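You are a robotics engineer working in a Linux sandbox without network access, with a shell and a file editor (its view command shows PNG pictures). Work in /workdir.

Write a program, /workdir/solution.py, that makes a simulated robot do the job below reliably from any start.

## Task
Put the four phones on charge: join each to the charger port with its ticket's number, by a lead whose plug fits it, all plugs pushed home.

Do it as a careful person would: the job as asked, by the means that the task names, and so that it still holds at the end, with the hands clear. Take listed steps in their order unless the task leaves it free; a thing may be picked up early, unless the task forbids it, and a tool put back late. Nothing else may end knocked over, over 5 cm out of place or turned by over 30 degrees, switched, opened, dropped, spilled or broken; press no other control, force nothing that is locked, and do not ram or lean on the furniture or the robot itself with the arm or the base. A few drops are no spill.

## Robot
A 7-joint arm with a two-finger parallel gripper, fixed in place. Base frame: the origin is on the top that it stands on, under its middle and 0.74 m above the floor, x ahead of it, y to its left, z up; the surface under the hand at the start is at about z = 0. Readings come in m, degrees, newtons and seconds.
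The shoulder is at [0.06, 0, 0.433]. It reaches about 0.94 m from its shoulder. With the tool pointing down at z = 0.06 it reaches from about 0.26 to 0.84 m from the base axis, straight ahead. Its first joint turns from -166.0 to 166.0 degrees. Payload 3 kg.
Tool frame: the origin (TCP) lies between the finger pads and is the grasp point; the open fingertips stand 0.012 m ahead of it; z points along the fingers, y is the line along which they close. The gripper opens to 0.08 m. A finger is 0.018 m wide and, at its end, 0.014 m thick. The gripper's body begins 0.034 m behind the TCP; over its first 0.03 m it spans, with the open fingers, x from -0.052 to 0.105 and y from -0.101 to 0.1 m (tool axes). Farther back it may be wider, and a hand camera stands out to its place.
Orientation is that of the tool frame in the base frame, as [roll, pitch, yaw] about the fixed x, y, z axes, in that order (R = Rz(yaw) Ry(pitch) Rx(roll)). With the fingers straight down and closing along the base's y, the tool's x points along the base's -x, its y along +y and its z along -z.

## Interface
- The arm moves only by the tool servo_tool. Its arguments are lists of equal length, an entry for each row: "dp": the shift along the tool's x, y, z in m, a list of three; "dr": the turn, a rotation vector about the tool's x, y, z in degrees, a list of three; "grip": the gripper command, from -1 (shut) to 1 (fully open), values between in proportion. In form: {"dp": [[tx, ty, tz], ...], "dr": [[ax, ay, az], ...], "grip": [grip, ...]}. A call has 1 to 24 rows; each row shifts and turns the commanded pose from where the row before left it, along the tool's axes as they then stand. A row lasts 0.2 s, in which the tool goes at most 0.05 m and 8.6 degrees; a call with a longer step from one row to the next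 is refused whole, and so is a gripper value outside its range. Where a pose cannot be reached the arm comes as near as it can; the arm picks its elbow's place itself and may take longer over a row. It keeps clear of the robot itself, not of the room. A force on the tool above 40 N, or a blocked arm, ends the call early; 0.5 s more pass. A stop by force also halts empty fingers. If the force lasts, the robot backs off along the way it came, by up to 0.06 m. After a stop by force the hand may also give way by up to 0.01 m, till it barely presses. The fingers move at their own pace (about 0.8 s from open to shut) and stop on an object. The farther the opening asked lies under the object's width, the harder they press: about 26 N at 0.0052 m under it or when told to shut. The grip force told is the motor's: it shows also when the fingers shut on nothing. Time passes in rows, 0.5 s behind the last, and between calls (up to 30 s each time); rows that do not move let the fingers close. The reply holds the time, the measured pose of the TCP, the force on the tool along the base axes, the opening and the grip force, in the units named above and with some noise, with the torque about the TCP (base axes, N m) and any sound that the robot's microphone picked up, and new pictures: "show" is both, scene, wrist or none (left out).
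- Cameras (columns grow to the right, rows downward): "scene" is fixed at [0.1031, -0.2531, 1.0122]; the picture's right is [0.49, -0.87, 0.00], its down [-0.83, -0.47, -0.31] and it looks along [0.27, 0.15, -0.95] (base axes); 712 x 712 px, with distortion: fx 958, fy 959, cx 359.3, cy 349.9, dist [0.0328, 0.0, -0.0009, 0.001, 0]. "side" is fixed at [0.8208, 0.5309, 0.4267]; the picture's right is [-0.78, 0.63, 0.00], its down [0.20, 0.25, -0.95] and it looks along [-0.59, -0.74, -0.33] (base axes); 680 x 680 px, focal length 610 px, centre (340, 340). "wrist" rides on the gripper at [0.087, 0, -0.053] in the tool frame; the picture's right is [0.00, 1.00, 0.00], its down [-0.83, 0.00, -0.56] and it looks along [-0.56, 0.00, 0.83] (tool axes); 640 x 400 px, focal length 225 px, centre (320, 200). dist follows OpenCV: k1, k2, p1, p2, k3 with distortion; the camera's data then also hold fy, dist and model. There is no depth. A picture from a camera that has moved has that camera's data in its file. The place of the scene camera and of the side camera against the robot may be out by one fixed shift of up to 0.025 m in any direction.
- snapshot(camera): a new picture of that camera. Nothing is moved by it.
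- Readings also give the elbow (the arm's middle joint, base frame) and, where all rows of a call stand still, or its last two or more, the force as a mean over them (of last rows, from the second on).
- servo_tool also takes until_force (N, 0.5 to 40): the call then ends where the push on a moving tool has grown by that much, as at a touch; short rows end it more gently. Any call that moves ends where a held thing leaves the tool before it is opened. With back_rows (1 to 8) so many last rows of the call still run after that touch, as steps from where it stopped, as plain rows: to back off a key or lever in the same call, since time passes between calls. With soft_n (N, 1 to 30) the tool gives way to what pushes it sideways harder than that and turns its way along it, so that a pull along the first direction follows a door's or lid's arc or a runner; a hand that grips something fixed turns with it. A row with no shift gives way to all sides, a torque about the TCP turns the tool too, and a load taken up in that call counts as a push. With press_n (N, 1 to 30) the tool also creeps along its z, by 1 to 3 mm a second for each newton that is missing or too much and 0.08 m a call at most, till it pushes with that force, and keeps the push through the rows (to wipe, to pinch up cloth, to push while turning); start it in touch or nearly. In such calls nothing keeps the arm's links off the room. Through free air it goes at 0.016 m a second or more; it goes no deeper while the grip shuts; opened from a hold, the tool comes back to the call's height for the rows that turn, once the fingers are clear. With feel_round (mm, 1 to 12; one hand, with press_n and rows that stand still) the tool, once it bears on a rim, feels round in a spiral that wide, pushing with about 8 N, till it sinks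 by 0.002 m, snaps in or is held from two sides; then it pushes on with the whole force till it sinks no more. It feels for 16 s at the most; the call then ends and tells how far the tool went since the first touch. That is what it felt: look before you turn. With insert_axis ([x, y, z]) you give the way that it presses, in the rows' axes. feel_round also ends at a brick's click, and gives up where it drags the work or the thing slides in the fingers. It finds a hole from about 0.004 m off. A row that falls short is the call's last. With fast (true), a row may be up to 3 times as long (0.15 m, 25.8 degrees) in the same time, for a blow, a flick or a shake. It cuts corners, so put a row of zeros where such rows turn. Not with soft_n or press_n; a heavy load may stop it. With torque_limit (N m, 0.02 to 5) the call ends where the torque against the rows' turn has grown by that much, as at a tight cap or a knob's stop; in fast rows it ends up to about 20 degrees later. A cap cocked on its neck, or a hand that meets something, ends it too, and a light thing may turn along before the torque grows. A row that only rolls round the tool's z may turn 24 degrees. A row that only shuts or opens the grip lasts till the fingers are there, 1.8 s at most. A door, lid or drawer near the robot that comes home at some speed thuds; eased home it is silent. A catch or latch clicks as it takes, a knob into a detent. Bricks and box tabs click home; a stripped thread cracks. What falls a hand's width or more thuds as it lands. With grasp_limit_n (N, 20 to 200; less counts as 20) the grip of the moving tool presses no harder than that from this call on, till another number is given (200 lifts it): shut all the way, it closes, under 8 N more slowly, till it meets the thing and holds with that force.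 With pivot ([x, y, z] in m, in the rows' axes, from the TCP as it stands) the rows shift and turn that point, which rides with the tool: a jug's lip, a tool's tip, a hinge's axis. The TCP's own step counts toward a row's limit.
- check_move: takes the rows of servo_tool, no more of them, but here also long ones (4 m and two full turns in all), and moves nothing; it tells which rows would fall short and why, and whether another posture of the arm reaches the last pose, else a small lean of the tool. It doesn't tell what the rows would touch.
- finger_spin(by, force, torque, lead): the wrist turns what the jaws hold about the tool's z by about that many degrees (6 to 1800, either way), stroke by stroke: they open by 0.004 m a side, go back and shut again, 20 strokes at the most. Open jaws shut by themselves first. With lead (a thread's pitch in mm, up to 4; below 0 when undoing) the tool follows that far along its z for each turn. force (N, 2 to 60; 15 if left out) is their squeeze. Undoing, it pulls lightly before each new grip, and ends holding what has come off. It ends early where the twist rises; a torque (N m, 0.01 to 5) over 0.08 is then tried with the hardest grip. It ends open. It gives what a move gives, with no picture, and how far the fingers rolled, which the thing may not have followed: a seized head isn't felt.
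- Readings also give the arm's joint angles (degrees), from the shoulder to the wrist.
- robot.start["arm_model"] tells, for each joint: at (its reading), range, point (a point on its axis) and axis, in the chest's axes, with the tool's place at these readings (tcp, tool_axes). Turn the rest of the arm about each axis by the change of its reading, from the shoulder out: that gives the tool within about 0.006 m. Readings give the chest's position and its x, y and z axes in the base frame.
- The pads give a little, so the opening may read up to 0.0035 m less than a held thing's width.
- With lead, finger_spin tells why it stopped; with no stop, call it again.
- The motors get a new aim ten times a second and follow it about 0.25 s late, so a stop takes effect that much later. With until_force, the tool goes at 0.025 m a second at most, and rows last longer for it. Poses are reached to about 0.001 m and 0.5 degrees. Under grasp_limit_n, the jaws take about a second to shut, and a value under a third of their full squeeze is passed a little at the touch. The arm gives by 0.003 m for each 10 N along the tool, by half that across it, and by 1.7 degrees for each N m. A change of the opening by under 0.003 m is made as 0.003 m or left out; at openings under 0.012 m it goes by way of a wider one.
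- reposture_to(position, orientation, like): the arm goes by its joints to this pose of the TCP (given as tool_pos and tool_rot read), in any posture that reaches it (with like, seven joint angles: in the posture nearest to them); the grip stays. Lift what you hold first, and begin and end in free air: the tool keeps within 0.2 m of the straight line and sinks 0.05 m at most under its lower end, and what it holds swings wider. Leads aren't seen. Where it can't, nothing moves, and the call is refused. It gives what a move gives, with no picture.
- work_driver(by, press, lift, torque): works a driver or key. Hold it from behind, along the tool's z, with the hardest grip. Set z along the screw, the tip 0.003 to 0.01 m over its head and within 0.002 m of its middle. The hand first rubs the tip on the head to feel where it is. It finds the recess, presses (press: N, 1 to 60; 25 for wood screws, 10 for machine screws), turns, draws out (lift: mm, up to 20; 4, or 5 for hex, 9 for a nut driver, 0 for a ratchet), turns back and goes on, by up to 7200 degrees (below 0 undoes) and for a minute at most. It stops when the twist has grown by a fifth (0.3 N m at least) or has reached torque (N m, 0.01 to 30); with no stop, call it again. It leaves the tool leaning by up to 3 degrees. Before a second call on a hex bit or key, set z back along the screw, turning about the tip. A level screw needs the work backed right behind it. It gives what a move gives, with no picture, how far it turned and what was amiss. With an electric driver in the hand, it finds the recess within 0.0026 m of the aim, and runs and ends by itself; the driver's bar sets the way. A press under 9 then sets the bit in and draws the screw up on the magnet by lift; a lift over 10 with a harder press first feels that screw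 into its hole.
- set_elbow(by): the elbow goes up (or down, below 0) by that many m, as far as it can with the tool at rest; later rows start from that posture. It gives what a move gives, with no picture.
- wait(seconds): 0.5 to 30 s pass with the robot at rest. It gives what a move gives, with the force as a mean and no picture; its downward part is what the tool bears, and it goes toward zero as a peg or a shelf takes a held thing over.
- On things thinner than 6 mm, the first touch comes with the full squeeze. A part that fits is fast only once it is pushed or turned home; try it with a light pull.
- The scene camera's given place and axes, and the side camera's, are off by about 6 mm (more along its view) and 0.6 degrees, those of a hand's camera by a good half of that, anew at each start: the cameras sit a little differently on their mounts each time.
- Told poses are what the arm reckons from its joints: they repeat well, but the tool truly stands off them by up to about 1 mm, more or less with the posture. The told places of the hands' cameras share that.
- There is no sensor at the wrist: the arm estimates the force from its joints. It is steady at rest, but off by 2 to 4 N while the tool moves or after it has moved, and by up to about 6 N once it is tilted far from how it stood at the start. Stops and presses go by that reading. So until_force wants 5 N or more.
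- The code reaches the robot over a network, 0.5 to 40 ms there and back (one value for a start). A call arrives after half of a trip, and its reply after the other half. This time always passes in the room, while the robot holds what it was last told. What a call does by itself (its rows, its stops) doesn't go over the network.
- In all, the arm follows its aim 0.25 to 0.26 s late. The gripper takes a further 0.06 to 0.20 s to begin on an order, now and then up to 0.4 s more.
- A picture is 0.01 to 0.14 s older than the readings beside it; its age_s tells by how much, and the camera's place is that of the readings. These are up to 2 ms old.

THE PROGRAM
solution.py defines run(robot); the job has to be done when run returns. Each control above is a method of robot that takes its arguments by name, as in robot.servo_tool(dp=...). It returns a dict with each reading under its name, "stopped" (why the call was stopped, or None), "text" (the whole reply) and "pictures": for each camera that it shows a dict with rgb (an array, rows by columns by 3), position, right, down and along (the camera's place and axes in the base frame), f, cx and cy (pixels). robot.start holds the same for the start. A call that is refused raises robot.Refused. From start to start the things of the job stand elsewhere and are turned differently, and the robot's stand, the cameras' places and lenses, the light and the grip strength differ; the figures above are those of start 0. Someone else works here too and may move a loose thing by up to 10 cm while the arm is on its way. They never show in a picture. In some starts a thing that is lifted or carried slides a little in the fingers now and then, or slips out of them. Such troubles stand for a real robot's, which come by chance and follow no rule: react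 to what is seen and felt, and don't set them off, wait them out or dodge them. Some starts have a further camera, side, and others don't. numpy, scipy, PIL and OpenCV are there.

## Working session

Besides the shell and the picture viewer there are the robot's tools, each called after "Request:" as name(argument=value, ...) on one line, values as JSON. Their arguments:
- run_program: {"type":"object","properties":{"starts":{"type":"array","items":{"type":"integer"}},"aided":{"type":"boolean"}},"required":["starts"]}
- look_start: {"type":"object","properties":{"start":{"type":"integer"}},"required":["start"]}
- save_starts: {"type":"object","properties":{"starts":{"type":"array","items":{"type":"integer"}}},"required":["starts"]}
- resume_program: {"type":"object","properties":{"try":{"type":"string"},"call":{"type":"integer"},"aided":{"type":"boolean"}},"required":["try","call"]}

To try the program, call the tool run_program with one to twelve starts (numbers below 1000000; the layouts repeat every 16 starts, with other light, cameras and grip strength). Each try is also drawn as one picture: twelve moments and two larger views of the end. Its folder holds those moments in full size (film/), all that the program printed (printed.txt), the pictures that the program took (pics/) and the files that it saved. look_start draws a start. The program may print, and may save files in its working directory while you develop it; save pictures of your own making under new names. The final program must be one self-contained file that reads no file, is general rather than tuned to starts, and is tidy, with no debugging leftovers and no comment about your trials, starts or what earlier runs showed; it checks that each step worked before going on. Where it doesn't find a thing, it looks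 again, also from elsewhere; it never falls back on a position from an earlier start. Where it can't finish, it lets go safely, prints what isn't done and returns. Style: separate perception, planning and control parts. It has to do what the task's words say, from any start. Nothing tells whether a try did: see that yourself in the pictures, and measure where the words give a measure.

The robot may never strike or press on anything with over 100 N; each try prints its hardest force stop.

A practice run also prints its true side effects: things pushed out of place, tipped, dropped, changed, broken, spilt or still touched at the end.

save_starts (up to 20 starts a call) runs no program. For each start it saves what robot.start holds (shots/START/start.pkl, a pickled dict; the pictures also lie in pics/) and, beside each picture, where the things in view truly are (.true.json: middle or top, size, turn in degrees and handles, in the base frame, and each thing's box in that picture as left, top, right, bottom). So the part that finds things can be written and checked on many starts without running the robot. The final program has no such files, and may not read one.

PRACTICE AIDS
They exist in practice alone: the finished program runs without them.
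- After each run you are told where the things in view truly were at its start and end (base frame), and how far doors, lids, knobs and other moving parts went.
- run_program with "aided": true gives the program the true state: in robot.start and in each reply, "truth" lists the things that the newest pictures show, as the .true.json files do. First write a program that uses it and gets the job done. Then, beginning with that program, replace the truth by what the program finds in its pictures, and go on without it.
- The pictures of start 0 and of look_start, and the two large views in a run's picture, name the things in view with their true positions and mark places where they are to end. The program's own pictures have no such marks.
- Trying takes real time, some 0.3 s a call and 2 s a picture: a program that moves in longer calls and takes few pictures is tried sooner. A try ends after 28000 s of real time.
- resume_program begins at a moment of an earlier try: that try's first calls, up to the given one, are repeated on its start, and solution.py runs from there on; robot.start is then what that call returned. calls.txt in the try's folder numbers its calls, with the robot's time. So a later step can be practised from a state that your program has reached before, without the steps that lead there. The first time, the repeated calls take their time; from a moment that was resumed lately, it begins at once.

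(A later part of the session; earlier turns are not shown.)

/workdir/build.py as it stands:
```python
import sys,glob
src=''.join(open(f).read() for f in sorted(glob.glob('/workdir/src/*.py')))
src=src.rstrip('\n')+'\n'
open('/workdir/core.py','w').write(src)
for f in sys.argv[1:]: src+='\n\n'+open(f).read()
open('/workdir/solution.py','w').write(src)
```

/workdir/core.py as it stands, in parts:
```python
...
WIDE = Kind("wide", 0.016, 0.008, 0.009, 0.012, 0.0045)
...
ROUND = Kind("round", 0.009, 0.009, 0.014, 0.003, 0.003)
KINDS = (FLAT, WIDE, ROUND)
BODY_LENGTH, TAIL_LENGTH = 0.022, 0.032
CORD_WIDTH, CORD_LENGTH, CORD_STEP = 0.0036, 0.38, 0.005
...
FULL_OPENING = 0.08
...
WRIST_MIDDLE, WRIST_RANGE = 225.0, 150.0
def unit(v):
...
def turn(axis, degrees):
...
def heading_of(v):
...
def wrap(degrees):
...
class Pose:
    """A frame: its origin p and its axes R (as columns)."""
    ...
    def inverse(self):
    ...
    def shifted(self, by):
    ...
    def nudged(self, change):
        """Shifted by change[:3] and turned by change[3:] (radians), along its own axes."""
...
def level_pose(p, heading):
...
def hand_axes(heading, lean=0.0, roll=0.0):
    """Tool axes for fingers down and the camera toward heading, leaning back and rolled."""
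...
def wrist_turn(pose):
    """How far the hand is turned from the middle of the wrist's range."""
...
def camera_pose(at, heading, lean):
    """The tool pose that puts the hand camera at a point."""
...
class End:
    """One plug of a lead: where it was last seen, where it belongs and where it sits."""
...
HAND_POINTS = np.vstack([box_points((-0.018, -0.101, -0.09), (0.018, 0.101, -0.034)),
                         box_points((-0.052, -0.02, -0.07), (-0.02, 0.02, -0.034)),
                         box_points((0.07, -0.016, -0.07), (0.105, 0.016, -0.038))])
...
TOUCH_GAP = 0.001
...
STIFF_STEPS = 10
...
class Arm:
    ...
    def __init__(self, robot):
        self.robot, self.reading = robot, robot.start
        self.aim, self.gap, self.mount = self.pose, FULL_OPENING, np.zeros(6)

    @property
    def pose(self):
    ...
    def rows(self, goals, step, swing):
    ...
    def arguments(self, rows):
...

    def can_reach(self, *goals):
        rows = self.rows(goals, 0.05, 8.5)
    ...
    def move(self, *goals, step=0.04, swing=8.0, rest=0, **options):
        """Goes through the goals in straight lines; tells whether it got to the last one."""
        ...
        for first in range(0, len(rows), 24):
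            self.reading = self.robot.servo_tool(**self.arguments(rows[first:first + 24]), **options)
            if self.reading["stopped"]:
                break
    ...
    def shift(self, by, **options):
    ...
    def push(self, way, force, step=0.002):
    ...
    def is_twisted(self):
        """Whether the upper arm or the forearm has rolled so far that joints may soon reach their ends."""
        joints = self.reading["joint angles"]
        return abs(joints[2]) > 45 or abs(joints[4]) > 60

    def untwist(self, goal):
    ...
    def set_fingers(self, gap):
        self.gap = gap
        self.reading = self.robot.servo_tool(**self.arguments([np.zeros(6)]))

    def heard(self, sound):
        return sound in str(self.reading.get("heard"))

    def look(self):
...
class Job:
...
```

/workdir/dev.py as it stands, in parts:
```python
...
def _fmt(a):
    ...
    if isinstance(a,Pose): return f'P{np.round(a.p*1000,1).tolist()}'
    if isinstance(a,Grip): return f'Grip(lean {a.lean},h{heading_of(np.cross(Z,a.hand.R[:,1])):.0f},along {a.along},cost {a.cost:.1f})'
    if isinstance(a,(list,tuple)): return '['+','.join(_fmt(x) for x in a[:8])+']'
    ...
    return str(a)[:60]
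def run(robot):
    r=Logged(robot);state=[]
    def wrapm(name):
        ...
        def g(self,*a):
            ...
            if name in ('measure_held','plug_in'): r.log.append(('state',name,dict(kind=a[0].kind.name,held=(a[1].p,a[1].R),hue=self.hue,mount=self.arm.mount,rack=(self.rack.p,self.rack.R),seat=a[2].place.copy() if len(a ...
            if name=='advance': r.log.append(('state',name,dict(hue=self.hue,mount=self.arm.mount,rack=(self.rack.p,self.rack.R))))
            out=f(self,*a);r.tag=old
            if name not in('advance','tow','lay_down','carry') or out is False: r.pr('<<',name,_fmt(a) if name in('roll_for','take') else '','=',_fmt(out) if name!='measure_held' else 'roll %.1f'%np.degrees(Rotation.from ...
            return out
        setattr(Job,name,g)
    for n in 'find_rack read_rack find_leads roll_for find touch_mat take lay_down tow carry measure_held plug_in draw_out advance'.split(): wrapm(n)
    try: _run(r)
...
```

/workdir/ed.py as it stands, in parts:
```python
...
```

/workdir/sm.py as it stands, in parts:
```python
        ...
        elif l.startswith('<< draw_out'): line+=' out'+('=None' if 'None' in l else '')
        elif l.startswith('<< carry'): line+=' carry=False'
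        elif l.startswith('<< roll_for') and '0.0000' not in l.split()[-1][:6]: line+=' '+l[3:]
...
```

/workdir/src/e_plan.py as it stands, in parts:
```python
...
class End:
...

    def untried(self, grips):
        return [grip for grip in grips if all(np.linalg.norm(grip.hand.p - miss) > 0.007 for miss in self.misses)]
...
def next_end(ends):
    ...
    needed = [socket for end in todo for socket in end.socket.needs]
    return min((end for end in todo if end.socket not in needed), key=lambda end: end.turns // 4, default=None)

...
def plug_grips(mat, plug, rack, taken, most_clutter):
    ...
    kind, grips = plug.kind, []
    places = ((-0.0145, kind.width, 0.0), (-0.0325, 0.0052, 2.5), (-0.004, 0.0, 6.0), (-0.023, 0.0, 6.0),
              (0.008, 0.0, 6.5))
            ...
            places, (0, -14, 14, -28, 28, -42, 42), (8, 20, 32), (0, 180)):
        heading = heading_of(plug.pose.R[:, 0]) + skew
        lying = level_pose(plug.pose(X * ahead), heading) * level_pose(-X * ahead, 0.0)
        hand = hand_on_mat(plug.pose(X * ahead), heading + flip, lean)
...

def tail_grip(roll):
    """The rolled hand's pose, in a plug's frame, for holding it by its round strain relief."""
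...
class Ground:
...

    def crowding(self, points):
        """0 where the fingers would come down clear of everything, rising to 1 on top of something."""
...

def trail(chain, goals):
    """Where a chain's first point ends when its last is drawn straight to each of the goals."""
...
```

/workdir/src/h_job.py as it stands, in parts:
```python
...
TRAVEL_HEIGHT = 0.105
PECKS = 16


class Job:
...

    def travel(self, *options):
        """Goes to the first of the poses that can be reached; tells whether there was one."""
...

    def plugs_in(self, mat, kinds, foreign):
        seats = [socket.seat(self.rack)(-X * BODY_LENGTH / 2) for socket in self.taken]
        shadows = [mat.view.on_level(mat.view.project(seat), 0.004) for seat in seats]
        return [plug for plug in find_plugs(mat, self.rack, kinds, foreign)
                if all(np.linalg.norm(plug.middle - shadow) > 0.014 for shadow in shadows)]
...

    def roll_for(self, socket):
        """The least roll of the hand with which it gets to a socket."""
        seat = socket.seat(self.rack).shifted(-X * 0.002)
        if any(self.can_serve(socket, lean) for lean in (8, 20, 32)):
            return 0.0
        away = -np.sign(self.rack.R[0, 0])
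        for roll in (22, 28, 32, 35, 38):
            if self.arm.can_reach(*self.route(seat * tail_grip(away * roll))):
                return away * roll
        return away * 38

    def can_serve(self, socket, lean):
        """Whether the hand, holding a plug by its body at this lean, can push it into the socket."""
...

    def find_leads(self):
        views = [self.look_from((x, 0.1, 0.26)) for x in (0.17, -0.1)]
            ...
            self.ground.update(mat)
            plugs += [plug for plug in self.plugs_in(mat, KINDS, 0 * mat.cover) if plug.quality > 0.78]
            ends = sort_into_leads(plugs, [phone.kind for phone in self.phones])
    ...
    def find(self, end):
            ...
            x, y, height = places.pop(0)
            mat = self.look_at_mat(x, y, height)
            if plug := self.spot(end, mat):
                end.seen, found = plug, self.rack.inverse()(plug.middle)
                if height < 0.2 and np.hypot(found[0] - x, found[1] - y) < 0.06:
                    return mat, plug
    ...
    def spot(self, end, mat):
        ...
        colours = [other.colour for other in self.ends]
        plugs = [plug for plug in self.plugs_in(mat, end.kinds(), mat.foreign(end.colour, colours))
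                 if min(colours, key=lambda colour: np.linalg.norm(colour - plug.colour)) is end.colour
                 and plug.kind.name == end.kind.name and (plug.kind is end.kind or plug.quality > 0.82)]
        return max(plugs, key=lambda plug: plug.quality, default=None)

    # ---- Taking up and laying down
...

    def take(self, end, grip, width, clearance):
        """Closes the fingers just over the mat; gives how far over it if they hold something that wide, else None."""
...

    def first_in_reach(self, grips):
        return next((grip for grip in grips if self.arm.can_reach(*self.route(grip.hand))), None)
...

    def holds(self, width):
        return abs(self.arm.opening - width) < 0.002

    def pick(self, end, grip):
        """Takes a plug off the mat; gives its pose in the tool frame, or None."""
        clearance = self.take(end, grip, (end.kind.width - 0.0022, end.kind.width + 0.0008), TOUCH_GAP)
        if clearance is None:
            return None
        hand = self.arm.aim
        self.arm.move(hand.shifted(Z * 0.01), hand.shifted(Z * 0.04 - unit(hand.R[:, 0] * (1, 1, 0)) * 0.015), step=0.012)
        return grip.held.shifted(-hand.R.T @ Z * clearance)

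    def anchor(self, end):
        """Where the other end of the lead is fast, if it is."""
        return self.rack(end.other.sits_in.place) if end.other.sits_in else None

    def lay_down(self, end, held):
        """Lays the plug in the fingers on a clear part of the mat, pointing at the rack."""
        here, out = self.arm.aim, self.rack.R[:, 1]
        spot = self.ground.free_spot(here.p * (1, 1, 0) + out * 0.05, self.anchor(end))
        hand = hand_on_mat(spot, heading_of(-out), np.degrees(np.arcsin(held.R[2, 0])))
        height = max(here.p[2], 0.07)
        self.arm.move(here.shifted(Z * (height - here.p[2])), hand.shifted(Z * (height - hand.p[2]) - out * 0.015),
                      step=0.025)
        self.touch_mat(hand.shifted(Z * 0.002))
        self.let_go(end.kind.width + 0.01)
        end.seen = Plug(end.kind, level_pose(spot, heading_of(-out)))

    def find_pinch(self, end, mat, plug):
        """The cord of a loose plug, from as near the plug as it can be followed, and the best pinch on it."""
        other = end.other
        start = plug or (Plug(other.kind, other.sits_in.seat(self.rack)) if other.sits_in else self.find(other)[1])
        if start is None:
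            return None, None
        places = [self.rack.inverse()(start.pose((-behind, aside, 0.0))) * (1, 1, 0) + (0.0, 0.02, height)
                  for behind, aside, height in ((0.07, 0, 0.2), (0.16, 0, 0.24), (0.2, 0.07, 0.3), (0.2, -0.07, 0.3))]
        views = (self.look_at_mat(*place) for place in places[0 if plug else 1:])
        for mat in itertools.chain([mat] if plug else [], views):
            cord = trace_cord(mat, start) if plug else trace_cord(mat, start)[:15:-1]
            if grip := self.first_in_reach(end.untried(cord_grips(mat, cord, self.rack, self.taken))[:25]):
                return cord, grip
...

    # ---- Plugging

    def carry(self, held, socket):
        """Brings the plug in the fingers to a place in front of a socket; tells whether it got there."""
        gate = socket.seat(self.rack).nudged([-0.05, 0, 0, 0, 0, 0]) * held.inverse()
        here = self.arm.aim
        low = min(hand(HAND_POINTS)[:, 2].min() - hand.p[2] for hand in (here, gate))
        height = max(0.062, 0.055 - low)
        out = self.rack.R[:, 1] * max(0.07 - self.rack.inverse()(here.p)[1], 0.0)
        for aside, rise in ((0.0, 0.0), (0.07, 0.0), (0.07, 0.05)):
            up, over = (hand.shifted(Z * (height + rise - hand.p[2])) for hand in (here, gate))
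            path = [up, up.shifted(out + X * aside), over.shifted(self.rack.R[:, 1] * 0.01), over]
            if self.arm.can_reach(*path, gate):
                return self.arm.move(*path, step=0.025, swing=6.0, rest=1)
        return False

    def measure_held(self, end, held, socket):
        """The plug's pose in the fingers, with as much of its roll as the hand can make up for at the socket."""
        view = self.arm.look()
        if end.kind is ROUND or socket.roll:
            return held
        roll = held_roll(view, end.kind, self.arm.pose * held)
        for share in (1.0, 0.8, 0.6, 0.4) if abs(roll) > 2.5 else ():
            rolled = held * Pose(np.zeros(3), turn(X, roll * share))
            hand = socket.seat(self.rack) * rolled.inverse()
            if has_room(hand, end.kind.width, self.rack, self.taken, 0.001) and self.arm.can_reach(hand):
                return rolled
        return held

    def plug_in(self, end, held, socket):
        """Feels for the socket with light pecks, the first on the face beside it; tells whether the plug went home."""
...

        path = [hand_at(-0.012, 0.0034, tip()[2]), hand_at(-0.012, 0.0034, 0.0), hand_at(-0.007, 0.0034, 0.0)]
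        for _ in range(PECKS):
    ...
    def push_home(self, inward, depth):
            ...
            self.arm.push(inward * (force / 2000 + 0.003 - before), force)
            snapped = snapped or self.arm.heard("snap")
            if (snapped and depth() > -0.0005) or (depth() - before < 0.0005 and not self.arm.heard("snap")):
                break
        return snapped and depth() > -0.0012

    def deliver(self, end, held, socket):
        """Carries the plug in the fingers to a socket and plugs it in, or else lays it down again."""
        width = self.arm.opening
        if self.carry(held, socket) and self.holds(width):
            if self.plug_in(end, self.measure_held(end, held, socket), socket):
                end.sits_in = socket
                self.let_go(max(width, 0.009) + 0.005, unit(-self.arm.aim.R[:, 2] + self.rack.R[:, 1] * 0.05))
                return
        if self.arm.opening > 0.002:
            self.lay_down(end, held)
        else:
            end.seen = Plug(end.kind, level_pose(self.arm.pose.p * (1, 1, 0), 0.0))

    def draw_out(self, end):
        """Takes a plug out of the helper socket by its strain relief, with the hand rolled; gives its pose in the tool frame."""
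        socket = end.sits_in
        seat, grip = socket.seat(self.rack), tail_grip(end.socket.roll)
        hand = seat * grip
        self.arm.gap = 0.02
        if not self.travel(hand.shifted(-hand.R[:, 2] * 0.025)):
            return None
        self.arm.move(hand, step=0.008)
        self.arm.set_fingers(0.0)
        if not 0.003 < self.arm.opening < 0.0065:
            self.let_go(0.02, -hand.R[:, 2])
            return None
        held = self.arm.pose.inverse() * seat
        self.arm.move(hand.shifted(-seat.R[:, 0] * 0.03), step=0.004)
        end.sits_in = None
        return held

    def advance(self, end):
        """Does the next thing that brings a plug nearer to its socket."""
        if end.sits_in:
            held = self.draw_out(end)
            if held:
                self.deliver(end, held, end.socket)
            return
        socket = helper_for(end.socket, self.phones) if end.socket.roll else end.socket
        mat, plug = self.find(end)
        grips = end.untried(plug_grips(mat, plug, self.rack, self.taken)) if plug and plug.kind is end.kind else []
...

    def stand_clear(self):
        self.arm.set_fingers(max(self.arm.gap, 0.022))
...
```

```bash
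cd /workdir; python3 - <<'E'
from ed import *
sub('e','''    places = ((-0.0145, kind.width, 0.0),''','''    places = ((-0.0143, kind.width, 0.0),''')
sub('e','''        heading = heading_of(plug.pose.R[:, 0]) + skew
        lying =''','''        heading, ahead = heading_of(plug.pose.R[:, 0]) + skew, ahead + (lean - 8) * (-0.00009 if flip else 0.00009)
        lying =''')
cut('e','    def crowding','def trail','''    def forget(self, points, radius):
        """Counts the mat around these points as clear, since what lies there is about to move."""
        for point in self.rack.inverse()(points):
            self.covered &= np.linalg.norm((self.grid - point)[..., :2], axis=-1) > radius

    def crowding(self, points):
        """0 where the fingers would come down clear of everything, rising to 1 on top of something."""
        clearance = ndimage.distance_transform_edt(~self.covered) * self.STEP
        cells = (self.rack.inverse()(points) - self.grid[0, 0]) / self.STEP
        return np.clip(1 - ndimage.map_coordinates(clearance, cells.T[1::-1], order=1) / 0.038, 0, 1)

    def awkwardness(self, points):
        """How far places are outside the part of the mat where the hand can take a plug from any side."""
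        x, y, _ = self.rack.inverse()(points).T
        return np.max([0 * x, 0.06 - y, y - 0.24, x - 0.3, 0.285 - points[:, 0]], 0)

    def badness(self, points, end):
        """How poor places are for a loose plug. On the wrong side of its other end, a cord twists or loops."""
        local, other = self.rack.inverse()(points), end.other.place(self.rack)
        side = np.sign(end.socket.place[0] - end.other.socket.place[0])
        wrong_side = np.maximum(0.04 - side * (local[:, 0] - other[0]), 0)
        astray = np.hypot(local[:, 0] - end.socket.place[0], local[:, 1] - 0.09)
        return 4 * self.crowding(points) + 60 * self.awkwardness(points) + 25 * wrong_side + 4 * astray

    def spots(self, end, slack):
        """Places on the mat, within slack of the lead's other end if that is fast."""
        spots = self.rack(self.grid[::4, ::4].reshape(-1, 3))
        within = np.linalg.norm(spots - self.rack(end.other.place(self.rack)), axis=1) < slack
        return spots[(within | (end.other.sits_in is None)) & (self.awkwardness(spots) < 0.04)]

    def free_spots(self, end, near):
        """Places close to near at which to lay a plug, the best first."""
        spots = self.spots(end, CORD_LENGTH - 0.11)
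        return spots[np.argsort(self.badness(spots, end) + 5 * np.linalg.norm(spots - near, axis=1))[:60:6]]

    def tows(self, end, chain, swing, slack):
        """Places to bring the chain's last point to, each with where its first will lie; the best first.

        A short chain keeps its shape and turns by swing; a long one trails.
        """
        spots = self.spots(end, slack)
        ways = np.linalg.norm(spots - chain[-1], axis=1)
        spots, ways = (each[(ways > 0.025) & (ways < 0.2)] for each in (spots, ways))
        if len(chain) <= STIFF_STEPS:
            lying = spots + turn(Z, swing) @ (chain[0] - chain[-1])
        else:
            lying = trail(chain, spots)
        cost = self.badness(lying, end) + self.crowding(spots) + 12 * ways
        return [(spots[k], lying[k]) for k in np.argsort(cost)[:200:5]]


''')
# ---- arm
sub('g','''        self.aim, self.gap, self.mount = self.pose, FULL_OPENING, np.zeros(6)
''','''        self.aim, self.gap, self.mount = self.pose, FULL_OPENING, np.zeros(6)
        self.sounds = ""
''')
sub('g','''            self.reading = self.robot.servo_tool(**self.arguments(rows[first:first + 24]), **options)
''','''            self.send(rows[first:first + 24], **options)
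''')
sub('g','''    def can_reach(''','''    def send(self, rows, **options):
        self.reading = self.robot.servo_tool(**self.arguments(rows), **options)
        self.sounds += str(self.reading.get("heard") or "")

    def can_reach(''')
sub('g','''        self.reading = self.robot.servo_tool(**self.arguments([np.zeros(6)]))
''','''        self.send([np.zeros(6)])
''')
sub('g','''        return sound in str(self.reading.get("heard"))
''','''        """Whether this sound has come since it was last asked for."""
        came, self.sounds = sound in self.sounds, self.sounds.replace(sound, "")
        return came
''')
sub('g','''        joints = self.reading["joint angles"]
        return abs(joints[2]) > 45 or abs(joints[4]) > 60''','''        _, _, upper_arm, _, forearm, wrist, _ = self.reading["joint angles"]
        return abs(upper_arm) > 45 or abs(forearm) > (100 if wrist > 0 else 60)''')
# ---- job
cut('h','    def travel(','    def plugs_in','''    def untwist(self):
        """Brings the empty hand up over the middle of the mat, and the arm into its plain posture."""
        here = self.arm.aim
        if here.p[2] < 0.19:
            self.arm.move(here.shifted(Z * (0.2 - here.p[2])))
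        self.arm.untwist(Pose(self.rack((0.04, 0.1, 0.26)), hand_axes(heading_of(-self.rack.R[:, 1]), 10.0)))

    def travel(self, *options):
        """Brings the empty hand to the first of the poses that can be reached; tells whether there was one."""
        for again in (False, True):
            if again or (self.rack and self.arm.is_twisted and self.arm.aim.p[2] > 0.19):
                self.untwist()
            for goal in options:
                if self.arm.can_reach(*self.route(goal)) and self.arm.move(*self.route(goal), rest=1):
                    return True
            if not (self.rack and self.arm.is_twisted):
                break
        return False

    def look_from(self, at, yaw=0.0, lean=34.0):
        """A picture from a place in the rack frame, or from as near to it as the arm gets."""
        self.arm.gap = FULL_OPENING
        pose = self.rack * camera_pose(at, yaw - 90.0, lean)
        inward = unit((0.5, 0.0, 0.3) - pose.p)
        self.travel(*(pose.shifted(inward * back) for back in (0.0, 0.03, 0.06, 0.1, 0.16)))
        return self.arm.look()

    def look_at_mat(self, x, y, height, end=None):
        view = self.look_from((x, y, height))
        mat = MatView(view, self.hue, end and end.colour, [other.colour for other in self.ends])
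        self.ground.update(mat)
        return mat

''')
sub('h','def plugs_in(self, mat, kinds, foreign):','def plugs_in(self, mat, kinds):')
sub('h','find_plugs(mat, self.rack, kinds, foreign)','find_plugs(mat, self.rack, kinds)')
sub('h','self.plugs_in(mat, KINDS, 0 * mat.cover)','self.plugs_in(mat, KINDS)')
sub('h','''            mat = self.look_at_mat(x, y, height)
            if plug := self.spot(end, mat):
                end.seen, found = plug, self.rack.inverse()(plug.middle)
                if height < 0.2 and np.hypot(found[0] - x, found[1] - y) < 0.06:''','''            mat = self.look_at_mat(x, y, height, end)
            if plug := self.spot(end, mat):
                end.seen, found = plug, self.rack.inverse()(plug.middle)
                if height < 0.2 and np.hypot(found[0] - x, found[1] + 0.01 - y) < 0.035:''')
sub('h','self.plugs_in(mat, end.kinds(), mat.foreign(end.colour, colours))','self.plugs_in(mat, end.kinds())')
sub('h','''        return max(plugs, key=lambda plug: plug.quality, default=None)
''','''        return max(plugs, key=lambda plug: plug.quality + 0.1 * (plug.kind is end.kind), default=None)

    def follow_cord(self, end, cord):
        """Moves the camera along a cord from its first points; yields each view, the cord so far and its stretch."""
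        station = 6
        while station - 3 < len(cord):
            x, y, _ = self.rack.inverse()(cord[min(station, len(cord) - 1)])
            mat = self.look_at_mat(x, y, 0.19, end)
            cord = trace_cord(mat, cord[:max(station - 6, 2)], end.colour)
            yield mat, cord, (station - 6, station + 6)
            station += 12

    def review(self):
        """Looks at the plugs that should be home, and counts as loose those that are not; tells if all were."""
        doubted = [end for end in self.ends if end.sits_in]
        for aside, out in ((0.0, 0.02), (0.03, 0.01), (-0.03, 0.03)):
            view = None
            for end in sorted(doubted, key=lambda end: end.sits_in.place[0]):
                x = end.sits_in.place[0]
                if view is None or x > station + 0.055:
                    station = x + 0.04
                    view = self.look_from((station + aside, out, 0.2))
                mat = MatView(view, self.hue, end.colour, [other.colour for other in self.ends])
                if is_home(mat, end.kind, end.sits_in.seat(self.rack)):
                    doubted.remove(end)
        for end in doubted:
            end.seen, end.sits_in = Plug(end.kind, end.sits_in.seat(self.rack).nudged([-0.04, 0, 0, 0, 0, 0])), None
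        return not doubted
''')
cut('h','    def take(','    def first_in_reach','''    def take(self, end, grip, widest, clearance):
        """Closes the fingers just over the mat; gives how far over it if they hold something, else None."""
        self.arm.gap = grip.opening
        if self.arm.move(*self.route(grip.hand.shifted(Z * 0.03))):
            level = self.touch_mat(grip.hand)
            if level < 0.0024:
                self.arm.shift(Z * clearance)
                self.arm.set_fingers(0.0)
                if EMPTY < self.arm.opening < widest:
                    end.misses.clear()
                    return self.arm.pose.p[2] - grip.hand.p[2] - level
        end.misses.append(grip.hand.p)
        self.let_go(grip.opening)
        return None

''')
cut('h','    def holds(','    # ---- Plugging','''    def holds(self, width):
        return self.arm.opening > EMPTY and abs(self.arm.opening - width) < 0.002

    def pick(self, end, grip):
        """Takes a plug off the mat; gives its pose in the tool frame, or None."""
        clearance = self.take(end, grip, end.kind.width + 0.004, TOUCH_GAP if grip.width > 0.006 else 0.0005)
        if clearance is None:
            return None
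        hand = self.arm.aim
        plug = hand * grip.held
        self.ground.forget(plug([(x, 0, 0) for x in np.arange(-0.045, 0.011, 0.011)]), 0.012)
        self.arm.move(hand.shifted(Z * 0.01), hand.shifted(Z * 0.04 - plug.R[:, 0] * 0.015), step=0.012)
        return grip.held.shifted(-hand.R.T @ Z * clearance)

    def lay_down(self, end, held):
        """Lays the plug in the fingers on a clear part of the mat, pointing more toward the rack."""
        here = self.arm.aim
        heading = heading_of((here * held).R[:, 0])
        swing = np.clip(wrap(heading_of(-self.rack.R[:, 1]) - heading), -80, 80)
        facing, lean = heading_of(np.cross(Z, here.R[:, 1])), np.degrees(np.arcsin(here.R[2, 0]))
        behind = (here * held)(-X * BODY_LENGTH / 2) - here.p
        height = max(here.p[2], 0.06)
        up = here.shifted(Z * (height - here.p[2]) + self.rack.R[:, 1] * max(0.06 - self.rack.inverse()(here.p)[1], 0))
        spots = self.ground.free_spots(end, end.seen.middle)
        for spot, share in itertools.product(spots, (1.0, 0.5, 0.0)):
            hand = hand_on_mat(spot - turn(Z, swing * share) @ behind, facing + swing * share, lean)
            over = hand.shifted(Z * (height - hand.p[2]) - turn(Z, heading + swing * share)[:, 0] * 0.015)
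            if (abs(wrist_turn(hand)) < WRIST_RANGE and has_room(hand, 0.026, self.rack, self.taken)
                    and self.arm.can_reach(up, over, hand)):
                self.arm.move(up, over, step=0.025)
                self.touch_mat(hand.shifted(Z * 0.002))
                break
        else:
            self.arm.move(up)
            self.arm.push(-Z * height, 5.5, step=0.001)
        end.seen = Plug(end.kind, self.arm.pose * held)
        self.let_go(self.arm.opening + 0.01)

    def find_pinch(self, end, plug):
        """The cord of a loose plug, from as near the plug as it can be followed, and the best pinch on it."""
        if plug:
            start = cord_stub(plug.pose)
        else:
            other = end.other.sits_in.seat(self.rack) if end.other.sits_in else getattr(self.find(end.other)[1], "pose", None)
            if other is None:
                return None, None
            *_, (_, whole, _) = self.follow_cord(end, cord_stub(other))
            start = whole[-5:15:-1]
        for mat, cord, stretch in itertools.islice(self.follow_cord(end, start), 4):
            grips = cord_grips(mat, cord, stretch, self.rack, self.taken, end.most_clutter())
            if grip := self.first_in_reach(end.untried(grips)[:12]):
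                return cord, grip
        return None, None

    def tow(self, end, plug):
        """Draws a plug that can't be taken as it lies (or, with None, isn't in sight) to a better place by its cord."""
        cord, grip = self.find_pinch(end, plug)
        if grip is None or self.take(end, grip, 0.0075, 0.0005) is None:
            return
        chain = np.vstack([plug.middle if plug else cord[0], cord[:grip.along + 1]]) * (1, 1, 0) + Z * 0.002
        self.ground.forget(cord[:grip.along + 8], 0.006)
        self.ground.forget(np.linspace(chain[1], 2 * chain[0] - chain[1], 5), 0.012)
        slack = (CORD_LENGTH - grip.along * CORD_STEP if plug else (len(cord) - grip.along) * CORD_STEP) - 0.06
        ahead = unit(cord[grip.along - 2] - cord[grip.along])
        askew = wrap(heading_of(-self.rack.R[:, 1]) - heading_of(ahead))
        swing = np.clip(askew - np.clip(askew, -30, 30), -70, 70) if len(chain) <= STIFF_STEPS else 0.0
        start = self.arm.aim
        raised = start.shifted(Z * 0.03 - ahead * 0.015)
        for spot, lying in self.ground.tows(end, chain, swing, slack):
            hand = Pose(np.array([spot[0], spot[1], start.p[2] + 0.003]), turn(Z, swing) @ start.R)
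            path = [raised, hand.shifted(Z * 0.025 + unit(lying - spot) * 0.02), hand]
            if (has_room(hand, 0.02, self.rack, self.taken) and abs(wrist_turn(hand)) < WRIST_RANGE
                    and self.arm.can_reach(*path)):
                self.arm.move(*path[:2], hand.shifted(Z * 0.003), step=0.015)
                end.seen = Plug(end.kind, level_pose(lying, heading_of(lying - spot)))
                break
        self.let_go(0.016)

''')
sub('h','PECKS = 16\n','EMPTY = 0.0011\nPECKS = 14\n')
sub('e','''    def untried(''','''    def most_clutter(self):
        """How much may lie in the fingers' way, in square centimetres: more, the longer it takes."""
        return 0.2 + 0.04 * self.turns

    def untried(''')
cut('h','    def carry(','    def plug_in','''    def carry(self, held, socket):
        """Brings the plug in the fingers to a place in front of a socket; gives two views of it, or None."""
        gate = socket.seat(self.rack).nudged([-0.05, 0, 0, 0, 0, 0]) * held.inverse()
        here, out = self.arm.aim, self.rack.R[:, 1]
        low = min(hand(HAND_POINTS)[:, 2].min() - hand.p[2] for hand in (here, gate))
        height = max(0.062, 0.055 - low)
        away = out * max(0.07 - self.rack.inverse()(here.p)[1], 0.0)
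        for aside, rise in ((0.0, 0.0), (0.07, 0.0), (0.07, 0.05)):
            up, over = (hand.shifted(Z * (height + rise - hand.p[2])) for hand in (here, gate))
            path = [up, up.shifted(away + X * aside), over.shifted(out * 0.012)]
            if self.arm.can_reach(*path, over, gate):
                views = [self.arm.look() for legs in (path, [over.shifted(-out * 0.012)])
                         if self.arm.move(*legs, step=0.025, swing=6.0, rest=1)]
                return views if len(views) == 2 else None
        return None

    def measure_held(self, end, held, socket, views):
        """The plug's pose in the fingers, with as much of its roll as the hand can make up for at the socket."""
        roll = 0.0 if end.kind is ROUND or socket.roll else held_roll(views, end.kind, held)
        for share in (1.0, 0.8, 0.6, 0.4) if abs(roll) > 2.5 else ():
            rolled = held * Pose(np.zeros(3), turn(X, roll * share))
            hand = socket.seat(self.rack) * rolled.inverse()
            if has_room(hand, end.kind.width, self.rack, self.taken, 0.001) and self.arm.can_reach(hand):
                return rolled
        return held

''')
sub('h','''        path = [hand_at(-0.012, 0.0034, tip()[2])''','''        arm.heard("snap")
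        path = [hand_at(-0.012, 0.0034, tip()[2])''')
sub('h','''            snapped = snapped or self.arm.heard("snap")
            if (snapped and depth() > -0.0005) or (depth() - before < 0.0005 and not self.arm.heard("snap")):
                break''','''            just_snapped = self.arm.heard("snap")
            snapped = snapped or just_snapped
            if (snapped and depth() > -0.0005) or (depth() - before < 0.0005 and not just_snapped):
                break''')
cut('h','    def deliver(','    def stand_clear','''    def deliver(self, end, held, socket):
        """Carries the plug in the fingers to a socket and plugs it in, or else lays it down again."""
        width = self.arm.opening
        views = self.carry(held, socket)
        if views and self.holds(width) and self.plug_in(end, self.measure_held(end, held, socket, views), socket):
            end.sits_in = socket
            self.let_go(max(width, 0.009) + 0.005, unit(-self.arm.aim.R[:, 2] + self.rack.R[:, 1] * 0.05))
        elif self.arm.opening > EMPTY:
            self.lay_down(end, held)
        else:
            end.seen = Plug(end.kind, self.arm.pose * held)
            self.let_go(0.02)

    def draw_out(self, end):
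        """Takes a plug out of a socket by its strain relief, with the hand rolled as its own socket needs it.

        Gives the plug's pose in the tool frame, or None.
        """
        seat = end.sits_in.seat(self.rack)
        hand = seat * tail_grip(end.socket.roll)
        self.arm.gap = 0.02
        if not self.travel(hand.shifted(-hand.R[:, 2] * 0.025)):
            return None
        self.arm.move(hand, step=0.008)
        self.arm.set_fingers(0.0)
        if not 0.003 < self.arm.opening < 0.0065:
            self.let_go(0.02, -hand.R[:, 2])
            self.review()
            return None
        held = self.arm.pose.inverse() * seat
        self.arm.move(hand.shifted(-seat.R[:, 0] * 0.03), step=0.004)
        self.arm.heard("pop")
        end.sits_in = None
        return held

    def bring_on(self, end, socket):
        """Takes a loose plug to a socket if it can be gripped well enough, and else moves it to where it can."""
        mat, plug = self.find(end)
        grips = end.untried(plug_grips(mat, plug, self.rack, self.taken, end.most_clutter())) if plug else []
        grip = self.first_in_reach(grips[:12])
        if grip is None:
            self.tow(end, plug)
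        elif held := self.pick(end, grip):
            if grip.width and plug.kind is end.kind and self.holds(grip.width - 0.0006):
                self.deliver(end, held, socket)
            else:
                self.lay_down(end, held)

    def advance(self, end):
        """Does the next thing that brings a plug nearer to its socket."""
        blocker = next((other for other in self.ends if other is not end and other.sits_in in end.socket.needs), None)
        if blocker:
            if held := self.draw_out(blocker):
                self.lay_down(blocker, held)
        elif end.sits_in:
            if held := self.draw_out(end):
                self.deliver(end, held, end.socket)
        else:
            self.bring_on(end, end.socket.helper or end.socket)

    def do(self):
        self.find_rack()
        self.phones, ports = self.read_rack()
        leads = self.find_leads()
        for phone in self.phones:
            phone.roll = self.roll_for(phone)
        for phone in self.phones:
            if phone.roll:
                plan_help(phone, self.phones)
        self.ends = share_out(leads, self.phones, ports, self.rack)
        self.work()

    def work(self):
        """Goes on till all plugs are seen to be home, or the others have had all their turns."""
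        while True:
            end = next_end(self.ends)
            if end is None and self.review():
                return
            if end:
                end.turns += 1
                self.advance(end)
            if self.arm.heard("pop"):
                self.review()

''')
E
grep -n "can_serve" src/h_job.py
```

```text
117:        if any(self.can_serve(socket, lean) for lean in (8, 20, 32)):
125:    def can_serve(self, socket, lean):
```

```bash
cd /workdir; python3 - <<'E'
from ed import *
cut('h','    def roll_for','    def find_leads','''    def roll_for(self, socket):
        """The least roll of the hand with which it gets to a socket."""
        if any(self.can_serve(socket, body_grip(lean)) for lean in (8, 20, 32)):
            return 0.0
        away = -np.sign(self.rack.R[0, 0])
        return next((away * roll for roll in (22, 28, 32, 35) if self.can_serve(socket, tail_grip(away * roll))), away * 38)

    def can_serve(self, socket, grip):
        """Whether the hand, standing at grip in a plug's frame, can push that plug into the socket."""
        return self.arm.can_reach(*self.route((socket.seat(self.rack) * grip).shifted(-X * 0.002)))

''')
sub('e','def tail_grip(roll):','''def body_grip(lean):
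    """The hand's pose, in a plug's frame, for holding it by its body."""
    return hand_on_mat(-X * 0.0143, 0.0, lean).shifted(-Z * 0.003)


def tail_grip(roll):''')
sub('h','''        grip = self.first_in_reach(grips[:12])
''','''        grip = self.first_in_reach(grip for grip in grips[:20]
                                   if not grip.width or self.can_serve(socket, grip.held.inverse()))
''')
sub('e','''    return min((end for end in todo if end.socket not in needed), key=lambda end: end.turns // 4, default=None)''','''    return min((end for end in todo if end.socket not in needed), default=None,
               key=lambda end: (end.sits_in is None, end.turns // 4))''')
s=open('dev.py').read()
s=s.replace("return f'Grip(lean {a.lean},h{heading_of(np.cross(Z,a.hand.R[:,1])):.0f},along {a.along},cost {a.cost:.1f})'","return f'Grip(lean {a.lean},h{heading_of(np.cross(Z,a.hand.R[:,1])):.0f},'+(f'along {a.along}' if a.held is None else f'at {a.held.inverse().p[0]*1000:.0f}'+'M'*(not a.width))+f',cost {a.cost:.1f})'")
s=s.replace("rack=(self.rack.p,self.rack.R))))\n            out","rack=(self.rack.p,self.rack.R),call=r.n,job=_dump(self),end=self.ends.index(a[0]))))\n            out")
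s=s.replace("'advance','tow','lay_down','carry') or out is False","'advance','tow','lay_down','carry') or (name=='carry' and out is None)")
s=s.replace("draw_out advance'","draw_out advance review untwist'")
s=s.replace("def run(robot):","""def _dump(j):
    S=[e.socket for e in j.ends];ix=lambda s:None if s is None else S.index(s)
    return dict(covered=j.ground.covered.copy(),sockets=[(s.name,s.kind.name,s.place.copy(),s.roll,ix(s.helper),[ix(n) for n in s.needs]) for s in S],
        ends=[(e.colour,e.seen and (e.seen.pose.p,e.seen.pose.R),j.ends.index(e.other),ix(e.sits_in),e.turns) for e in j.ends])
def _load(j,st):
    K={k.name:k for k in KINDS};d=st['job'];j.rack=Pose(*st['rack']);j.hue=st['hue'];j.arm.mount=st['mount'];j.ground=Ground(j.rack);j.ground.covered=d['covered']
    S=[Socket(n,K[k],p,r) for n,k,p,r,_,_ in d['sockets']]
    for s,x in zip(S,d['sockets']): s.helper=None if x[4] is None else S[x[4]];s.needs=tuple(S[i] for i in x[5])
    j.ends=[End(c,s.kind,p and Plug(s.kind,Pose(*p)),None,s,None if i is None else S[i],t) for s,(c,p,_,i,t) in zip(S,d['ends'])]
    for e,x in zip(j.ends,d['ends']): e.other=j.ends[x[2]]
    j.phones=[s for s in S if s.kind is not WIDE]
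def run(robot):
    if 'RESUME' in globals():
        def do(self):
            _load(self,_pickle.loads(RESUME));self.arm.gap=self.arm.opening
            (globals().get('experiment') or Job.work)(self)
        Job.do=do""")
open('dev.py','w').write(s)
s=open('sm.py').read()
s=s.replace("        elif l.startswith('<< carry')","        elif l.startswith('<< review'): line+=' review='+l.split()[-1]\n        elif l.startswith('<< untwist'): line+=' untwist'\n        elif l.startswith('<< carry')")
open('sm.py','w').write(s)
open('rs.py','w').write('''import sys,pickle,os
L=pickle.load(open(f'runs/{sys.argv[1]}/log.pkl','rb'))
st=[l for c,t,l in L if c=='state' and l.get('call')==int(sys.argv[2])][0]
open('resume_state.py','w').write('RESUME='+repr(pickle.dumps(st))+'\\n')
os.system('python3 build.py devlog.py dev.py resume_state.py '+' '.join(sys.argv[3:]))
''')
E
python3 build.py devlog.py dev.py
cat > t25.py <<'E'
# grips offline on logged finds
from vw import *
import glob,os,re,time
for f in sys.argv[1:]:
    E=entries(f);txt=open(f'runs/{f}/log.txt').read().split('\n');rack=Pose(*E[-1].st['rack']);hue=E[-1].st['hue']
    cols={};todo=[];t=0;seen=set()
    for l in txt:
        m=re.match(r'>> advance \[End\((\w+),(.*)\)\] call',l)
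        if m: kind=KN[m[1]];col=cols.setdefault(m[2],np.array(eval(m[2]),float))
        m=re.match(r'\d+ \w+ t ([\d.]+)',l)
        if m: t=float(m[1])
        m=re.match(r'<< find  = \[mat,Plug\((\w+),(\[.*\]),(-?\d+),q',l)
        if m and t not in seen: seen.add(t);todo.append((t,KN[m[1]],col,np.array(eval(m[2])),float(m[3])))
    for t,k,col,p,h in todo[:16]:
        v=[v for v in E if v.t==t and v.tag=='find'][0];m=MatView(v,hue,col,list(cols.values()))
        pl=fit_plug(m,k,level_pose(p,h)*level_pose(X*.011,0));t0=time.time()
        G=plug_grips(m,pl,rack,[],.24)
        print(f[-2:],t,k.name,col,'q%.2f'%pl.quality,len(G),[(round(g.held.inverse().p[0]*1000),g.lean,round(wrap(heading_of(np.cross(Z,g.hand.R[:,1]))-h)),round(g.cost,1)) for g in G[:2]],'%.1fs'%(time.time()-t0))
E
OMP_NUM_THREADS=1 python3 t25.py 013_start48 013_start51 013_start54 013_start61
```

```text
48 33.1 wide [11. -4.] q0.98 70 [(-16, 8, 0, np.float64(0.4)), (-17, 20, 0, np.float64(1.0))] 0.3s
48 65.5 wide [14. -6.] q0.97 68 [(-16, 8, 0, np.float64(0.4)), (-17, 20, 0, np.float64(1.0))] 0.2s
48 98.2 wide [ 10. -12.] q0.98 64 [(-16, 8, 0, np.float64(0.4)), (-17, 20, 0, np.float64(1.0))] 0.2s
48 159.9 flat [ 10. -12.] q0.98 35 [(-17, 20, 14, np.float64(2.0)), (-19, 32, 14, np.float64(2.6))] 0.2s
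48 232.9 flat [ 10. -12.] q0.96 131 [(-16, 8, 0, np.float64(0.4)), (-17, 20, 0, np.float64(1.0))] 0.2s
48 291.2 round [11. -4.] q0.87 0 [] 0.2s
48 320.9 round [11. -4.] q0.68 65 [(-5, 8, 0, np.float64(6.4)), (7, 8, 0, np.float64(6.9))] 0.2s
48 340.7 round [11. -4.] q0.84 6 [(-37, 32, 27, np.float64(9.6)), (-28, 32, 27, np.float64(9.6))] 0.2s
48 359.0 round [11. -4.] q0.84 70 [(-16, 8, 0, np.float64(0.4)), (-17, 20, 0, np.float64(1.0))] 0.2s
48 386.4 flat [14. -6.] q0.89 0 [] 0.2s
51 35.0 wide [14. -6.] q0.98 57 [(-16, 8, 0, np.float64(0.4)), (-17, 20, 0, np.float64(1.0))] 0.3s
51 66.2 wide [12. -4.] q0.98 74 [(-16, 8, 0, np.float64(0.4)), (-17, 20, 0, np.float64(1.0))] 0.3s
51 93.6 wide [ 10. -12.] q0.85 21 [(-34, 8, 1, np.float64(3.0)), (-35, 20, 1, np.float64(3.8))] 0.2s
51 113.2 wide [ 10. -12.] q0.77 0 [] 0.2s
51 139.1 wide [ 10. -12.] q0.97 0 [] 0.2s
51 154.7 wide [ 10. -12.] q0.94 0 [] 0.2s
51 183.6 wide [ 10. -12.] q0.97 0 [] 0.2s
51 202.0 wide [ 10. -12.] q0.99 4 [(-34, 8, 0, np.float64(3.4)), (-35, 20, 0, np.float64(4.2))] 0.2s
51 221.9 wide [ 10. -12.] q0.99 31 [(-16, 8, 0, np.float64(0.4)), (-17, 20, 0, np.float64(1.0))] 0.2s
51 258.1 flat [ 10. -12.] q0.79 0 [] 0.2s
51 284.3 flat [ 10. -12.] q0.77 0 [] 0.2s
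51 314.1 flat [ 10. -12.] q0.64 0 [] 0.2s
51 335.0 flat [ 10. -12.] q0.69 0 [] 0.2s
51 362.3 flat [ 10. -12.] q0.65 0 [] 0.2s
51 387.8 flat [ 10. -12.] q0.84 0 [] 0.2s
51 500.6 flat [ 10. -12.] q0.93 3 [(7, 8, 0, np.float64(6.9)), (5, 20, 0, np.float64(7.7))] 0.2s
54 38.6 wide [11. -4.] q0.96 62 [(-16, 8, 0, np.float64(0.4)), (-17, 20, 0, np.float64(1.0))] 0.3s
54 65.2 wide [14. -6.] q0.96 60 [(-16, 8, 0, np.float64(0.4)), (-17, 20, 0, np.float64(1.0))] 0.2s
54 95.9 wide [ 10. -11.] q0.98 41 [(-17, 20, 0, np.float64(1.0)), (-16, 8, -14, np.float64(1.4))] 0.2s
54 128.6 flat [ 10. -11.] q0.97 11 [(-34, 8, -28, np.float64(8.7)), (-35, 20, -28, np.float64(9.4))] 0.3s
54 150.1 flat [ 10. -11.] q0.95 106 [(-16, 8, 0, np.float64(0.4)), (-17, 20, 0, np.float64(1.0))] 0.3s
54 205.1 round [11. -4.] q0.91 132 [(-16, 8, -1, np.float64(0.4)), (-17, 20, -1, np.float64(1.0))] 0.3s
54 231.1 flat [14. -6.] q0.90 38 [(-16, 8, 0, np.float64(0.9)), (-17, 20, 0, np.float64(2.1))] 0.2s
54 254.5 flat [14. -6.] q0.65 0 [] 0.2s
54 273.8 flat [14. -6.] q0.96 59 [(-16, 8, 0, np.float64(0.4)), (-17, 20, 0, np.float64(1.0))] 0.3s
54 312.8 wide [ 7. -5.] q0.95 0 [] 0.2s
54 410.6 wide [ 7. -5.] q0.89 0 [] 0.2s
54 462.2 round [ 7. -5.] q0.95 113 [(-16, 8, 0, np.float64(0.4)), (-17, 20, 0, np.float64(1.1))] 0.2s
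54 486.0 wide [ 7. -5.] q0.68 66 [(-16, 8, 2, np.float64(0.4)), (-17, 20, 2, np.float64(1.0))] 0.2s
54 502.4 wide [ 7. -5.] q0.80 120 [(-16, 8, 3, np.float64(0.4)), (-17, 20, 3, np.float64(1.0))] 0.3s
54 519.1 wide [ 7. -5.] q0.89 110 [(-16, 8, 0, np.float64(0.4)), (-17, 20, 0, np.float64(1.0))] 0.3s
54 536.5 wide [ 7. -5.] q0.96 104 [(-16, 8, 0, np.float64(0.4)), (-17, 20, 0, np.float64(1.0))] 0.3s
61 35.9 wide [11. -4.] q0.97 64 [(-16, 8, 0, np.float64(0.4)), (-17, 20, 0, np.float64(1.0))] 0.3s
61 63.3 wide [14. -6.] q0.97 28 [(-16, 8, 0, np.float64(0.4)), (-17, 20, 0, np.float64(1.0))] 0.2s
61 96.3 wide [ 10. -13.] q0.98 13 [(-24, 8, -42, np.float64(9.4)), (-24, 8, 42, np.float64(9.4))] 0.2s
61 124.1 wide [ 10. -13.] q0.96 0 [] 0.2s
61 142.6 wide [ 10. -13.] q0.99 64 [(-16, 8, 0, np.float64(0.4)), (-17, 20, 0, np.float64(1.0))] 0.2s
61 172.8 flat [ 10. -13.] q0.99 3 [(-35, 20, 28, np.float64(9.2)), (-28, 32, 28, np.float64(9.6))] 0.2s
61 192.0 flat [ 10. -13.] q0.98 16 [(-16, 8, 28, np.float64(2.5)), (-17, 20, 28, np.float64(3.4))] 0.2s
61 283.0 flat [ 10. -13.] q0.95 40 [(-16, 8, 0, np.float64(0.6)), (-17, 20, 0, np.float64(1.8))] 0.2s
61 299.3 flat [ 10. -13.] q0.95 46 [(-16, 8, 0, np.float64(0.4)), (-17, 20, 0, np.float64(1.4))] 0.2s
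61 314.5 flat [ 10. -13.] q0.94 58 [(-16, 8, 0, np.float64(0.4)), (-17, 20, 0, np.float64(1.2))] 0.2s
61 340.6 flat [ 10. -13.] q0.96 47 [(-5, 8, 0, np.float64(8.0)), (7, 8, 0, np.float64(8.1))] 0.2s
61 359.0 flat [ 10. -13.] q0.96 68 [(-16, 8, 0, np.float64(1.8)), (-16, 8, 14, np.float64(3.2))] 0.2s
61 381.0 flat [ 10. -13.] q0.84 142 [(-16, 8, 0, np.float64(0.4)), (-17, 20, 0, np.float64(1.0))] 0.3s
61 400.7 flat [ 10. -13.] q0.83 117 [(-16, 8, -1, np.float64(0.4)), (-17, 20, -1, np.float64(1.0))] 0.3s
61 419.6 round [11. -4.] q0.97 76 [(-16, 8, 0, np.float64(0.4)), (-17, 20, 0, np.float64(1.0))] 0.3s
61 449.0 flat [14. -6.] q0.94 13 [(-16, 8, 0, np.float64(0.4)), (-17, 20, 0, np.float64(1.0))] 0.2s
```

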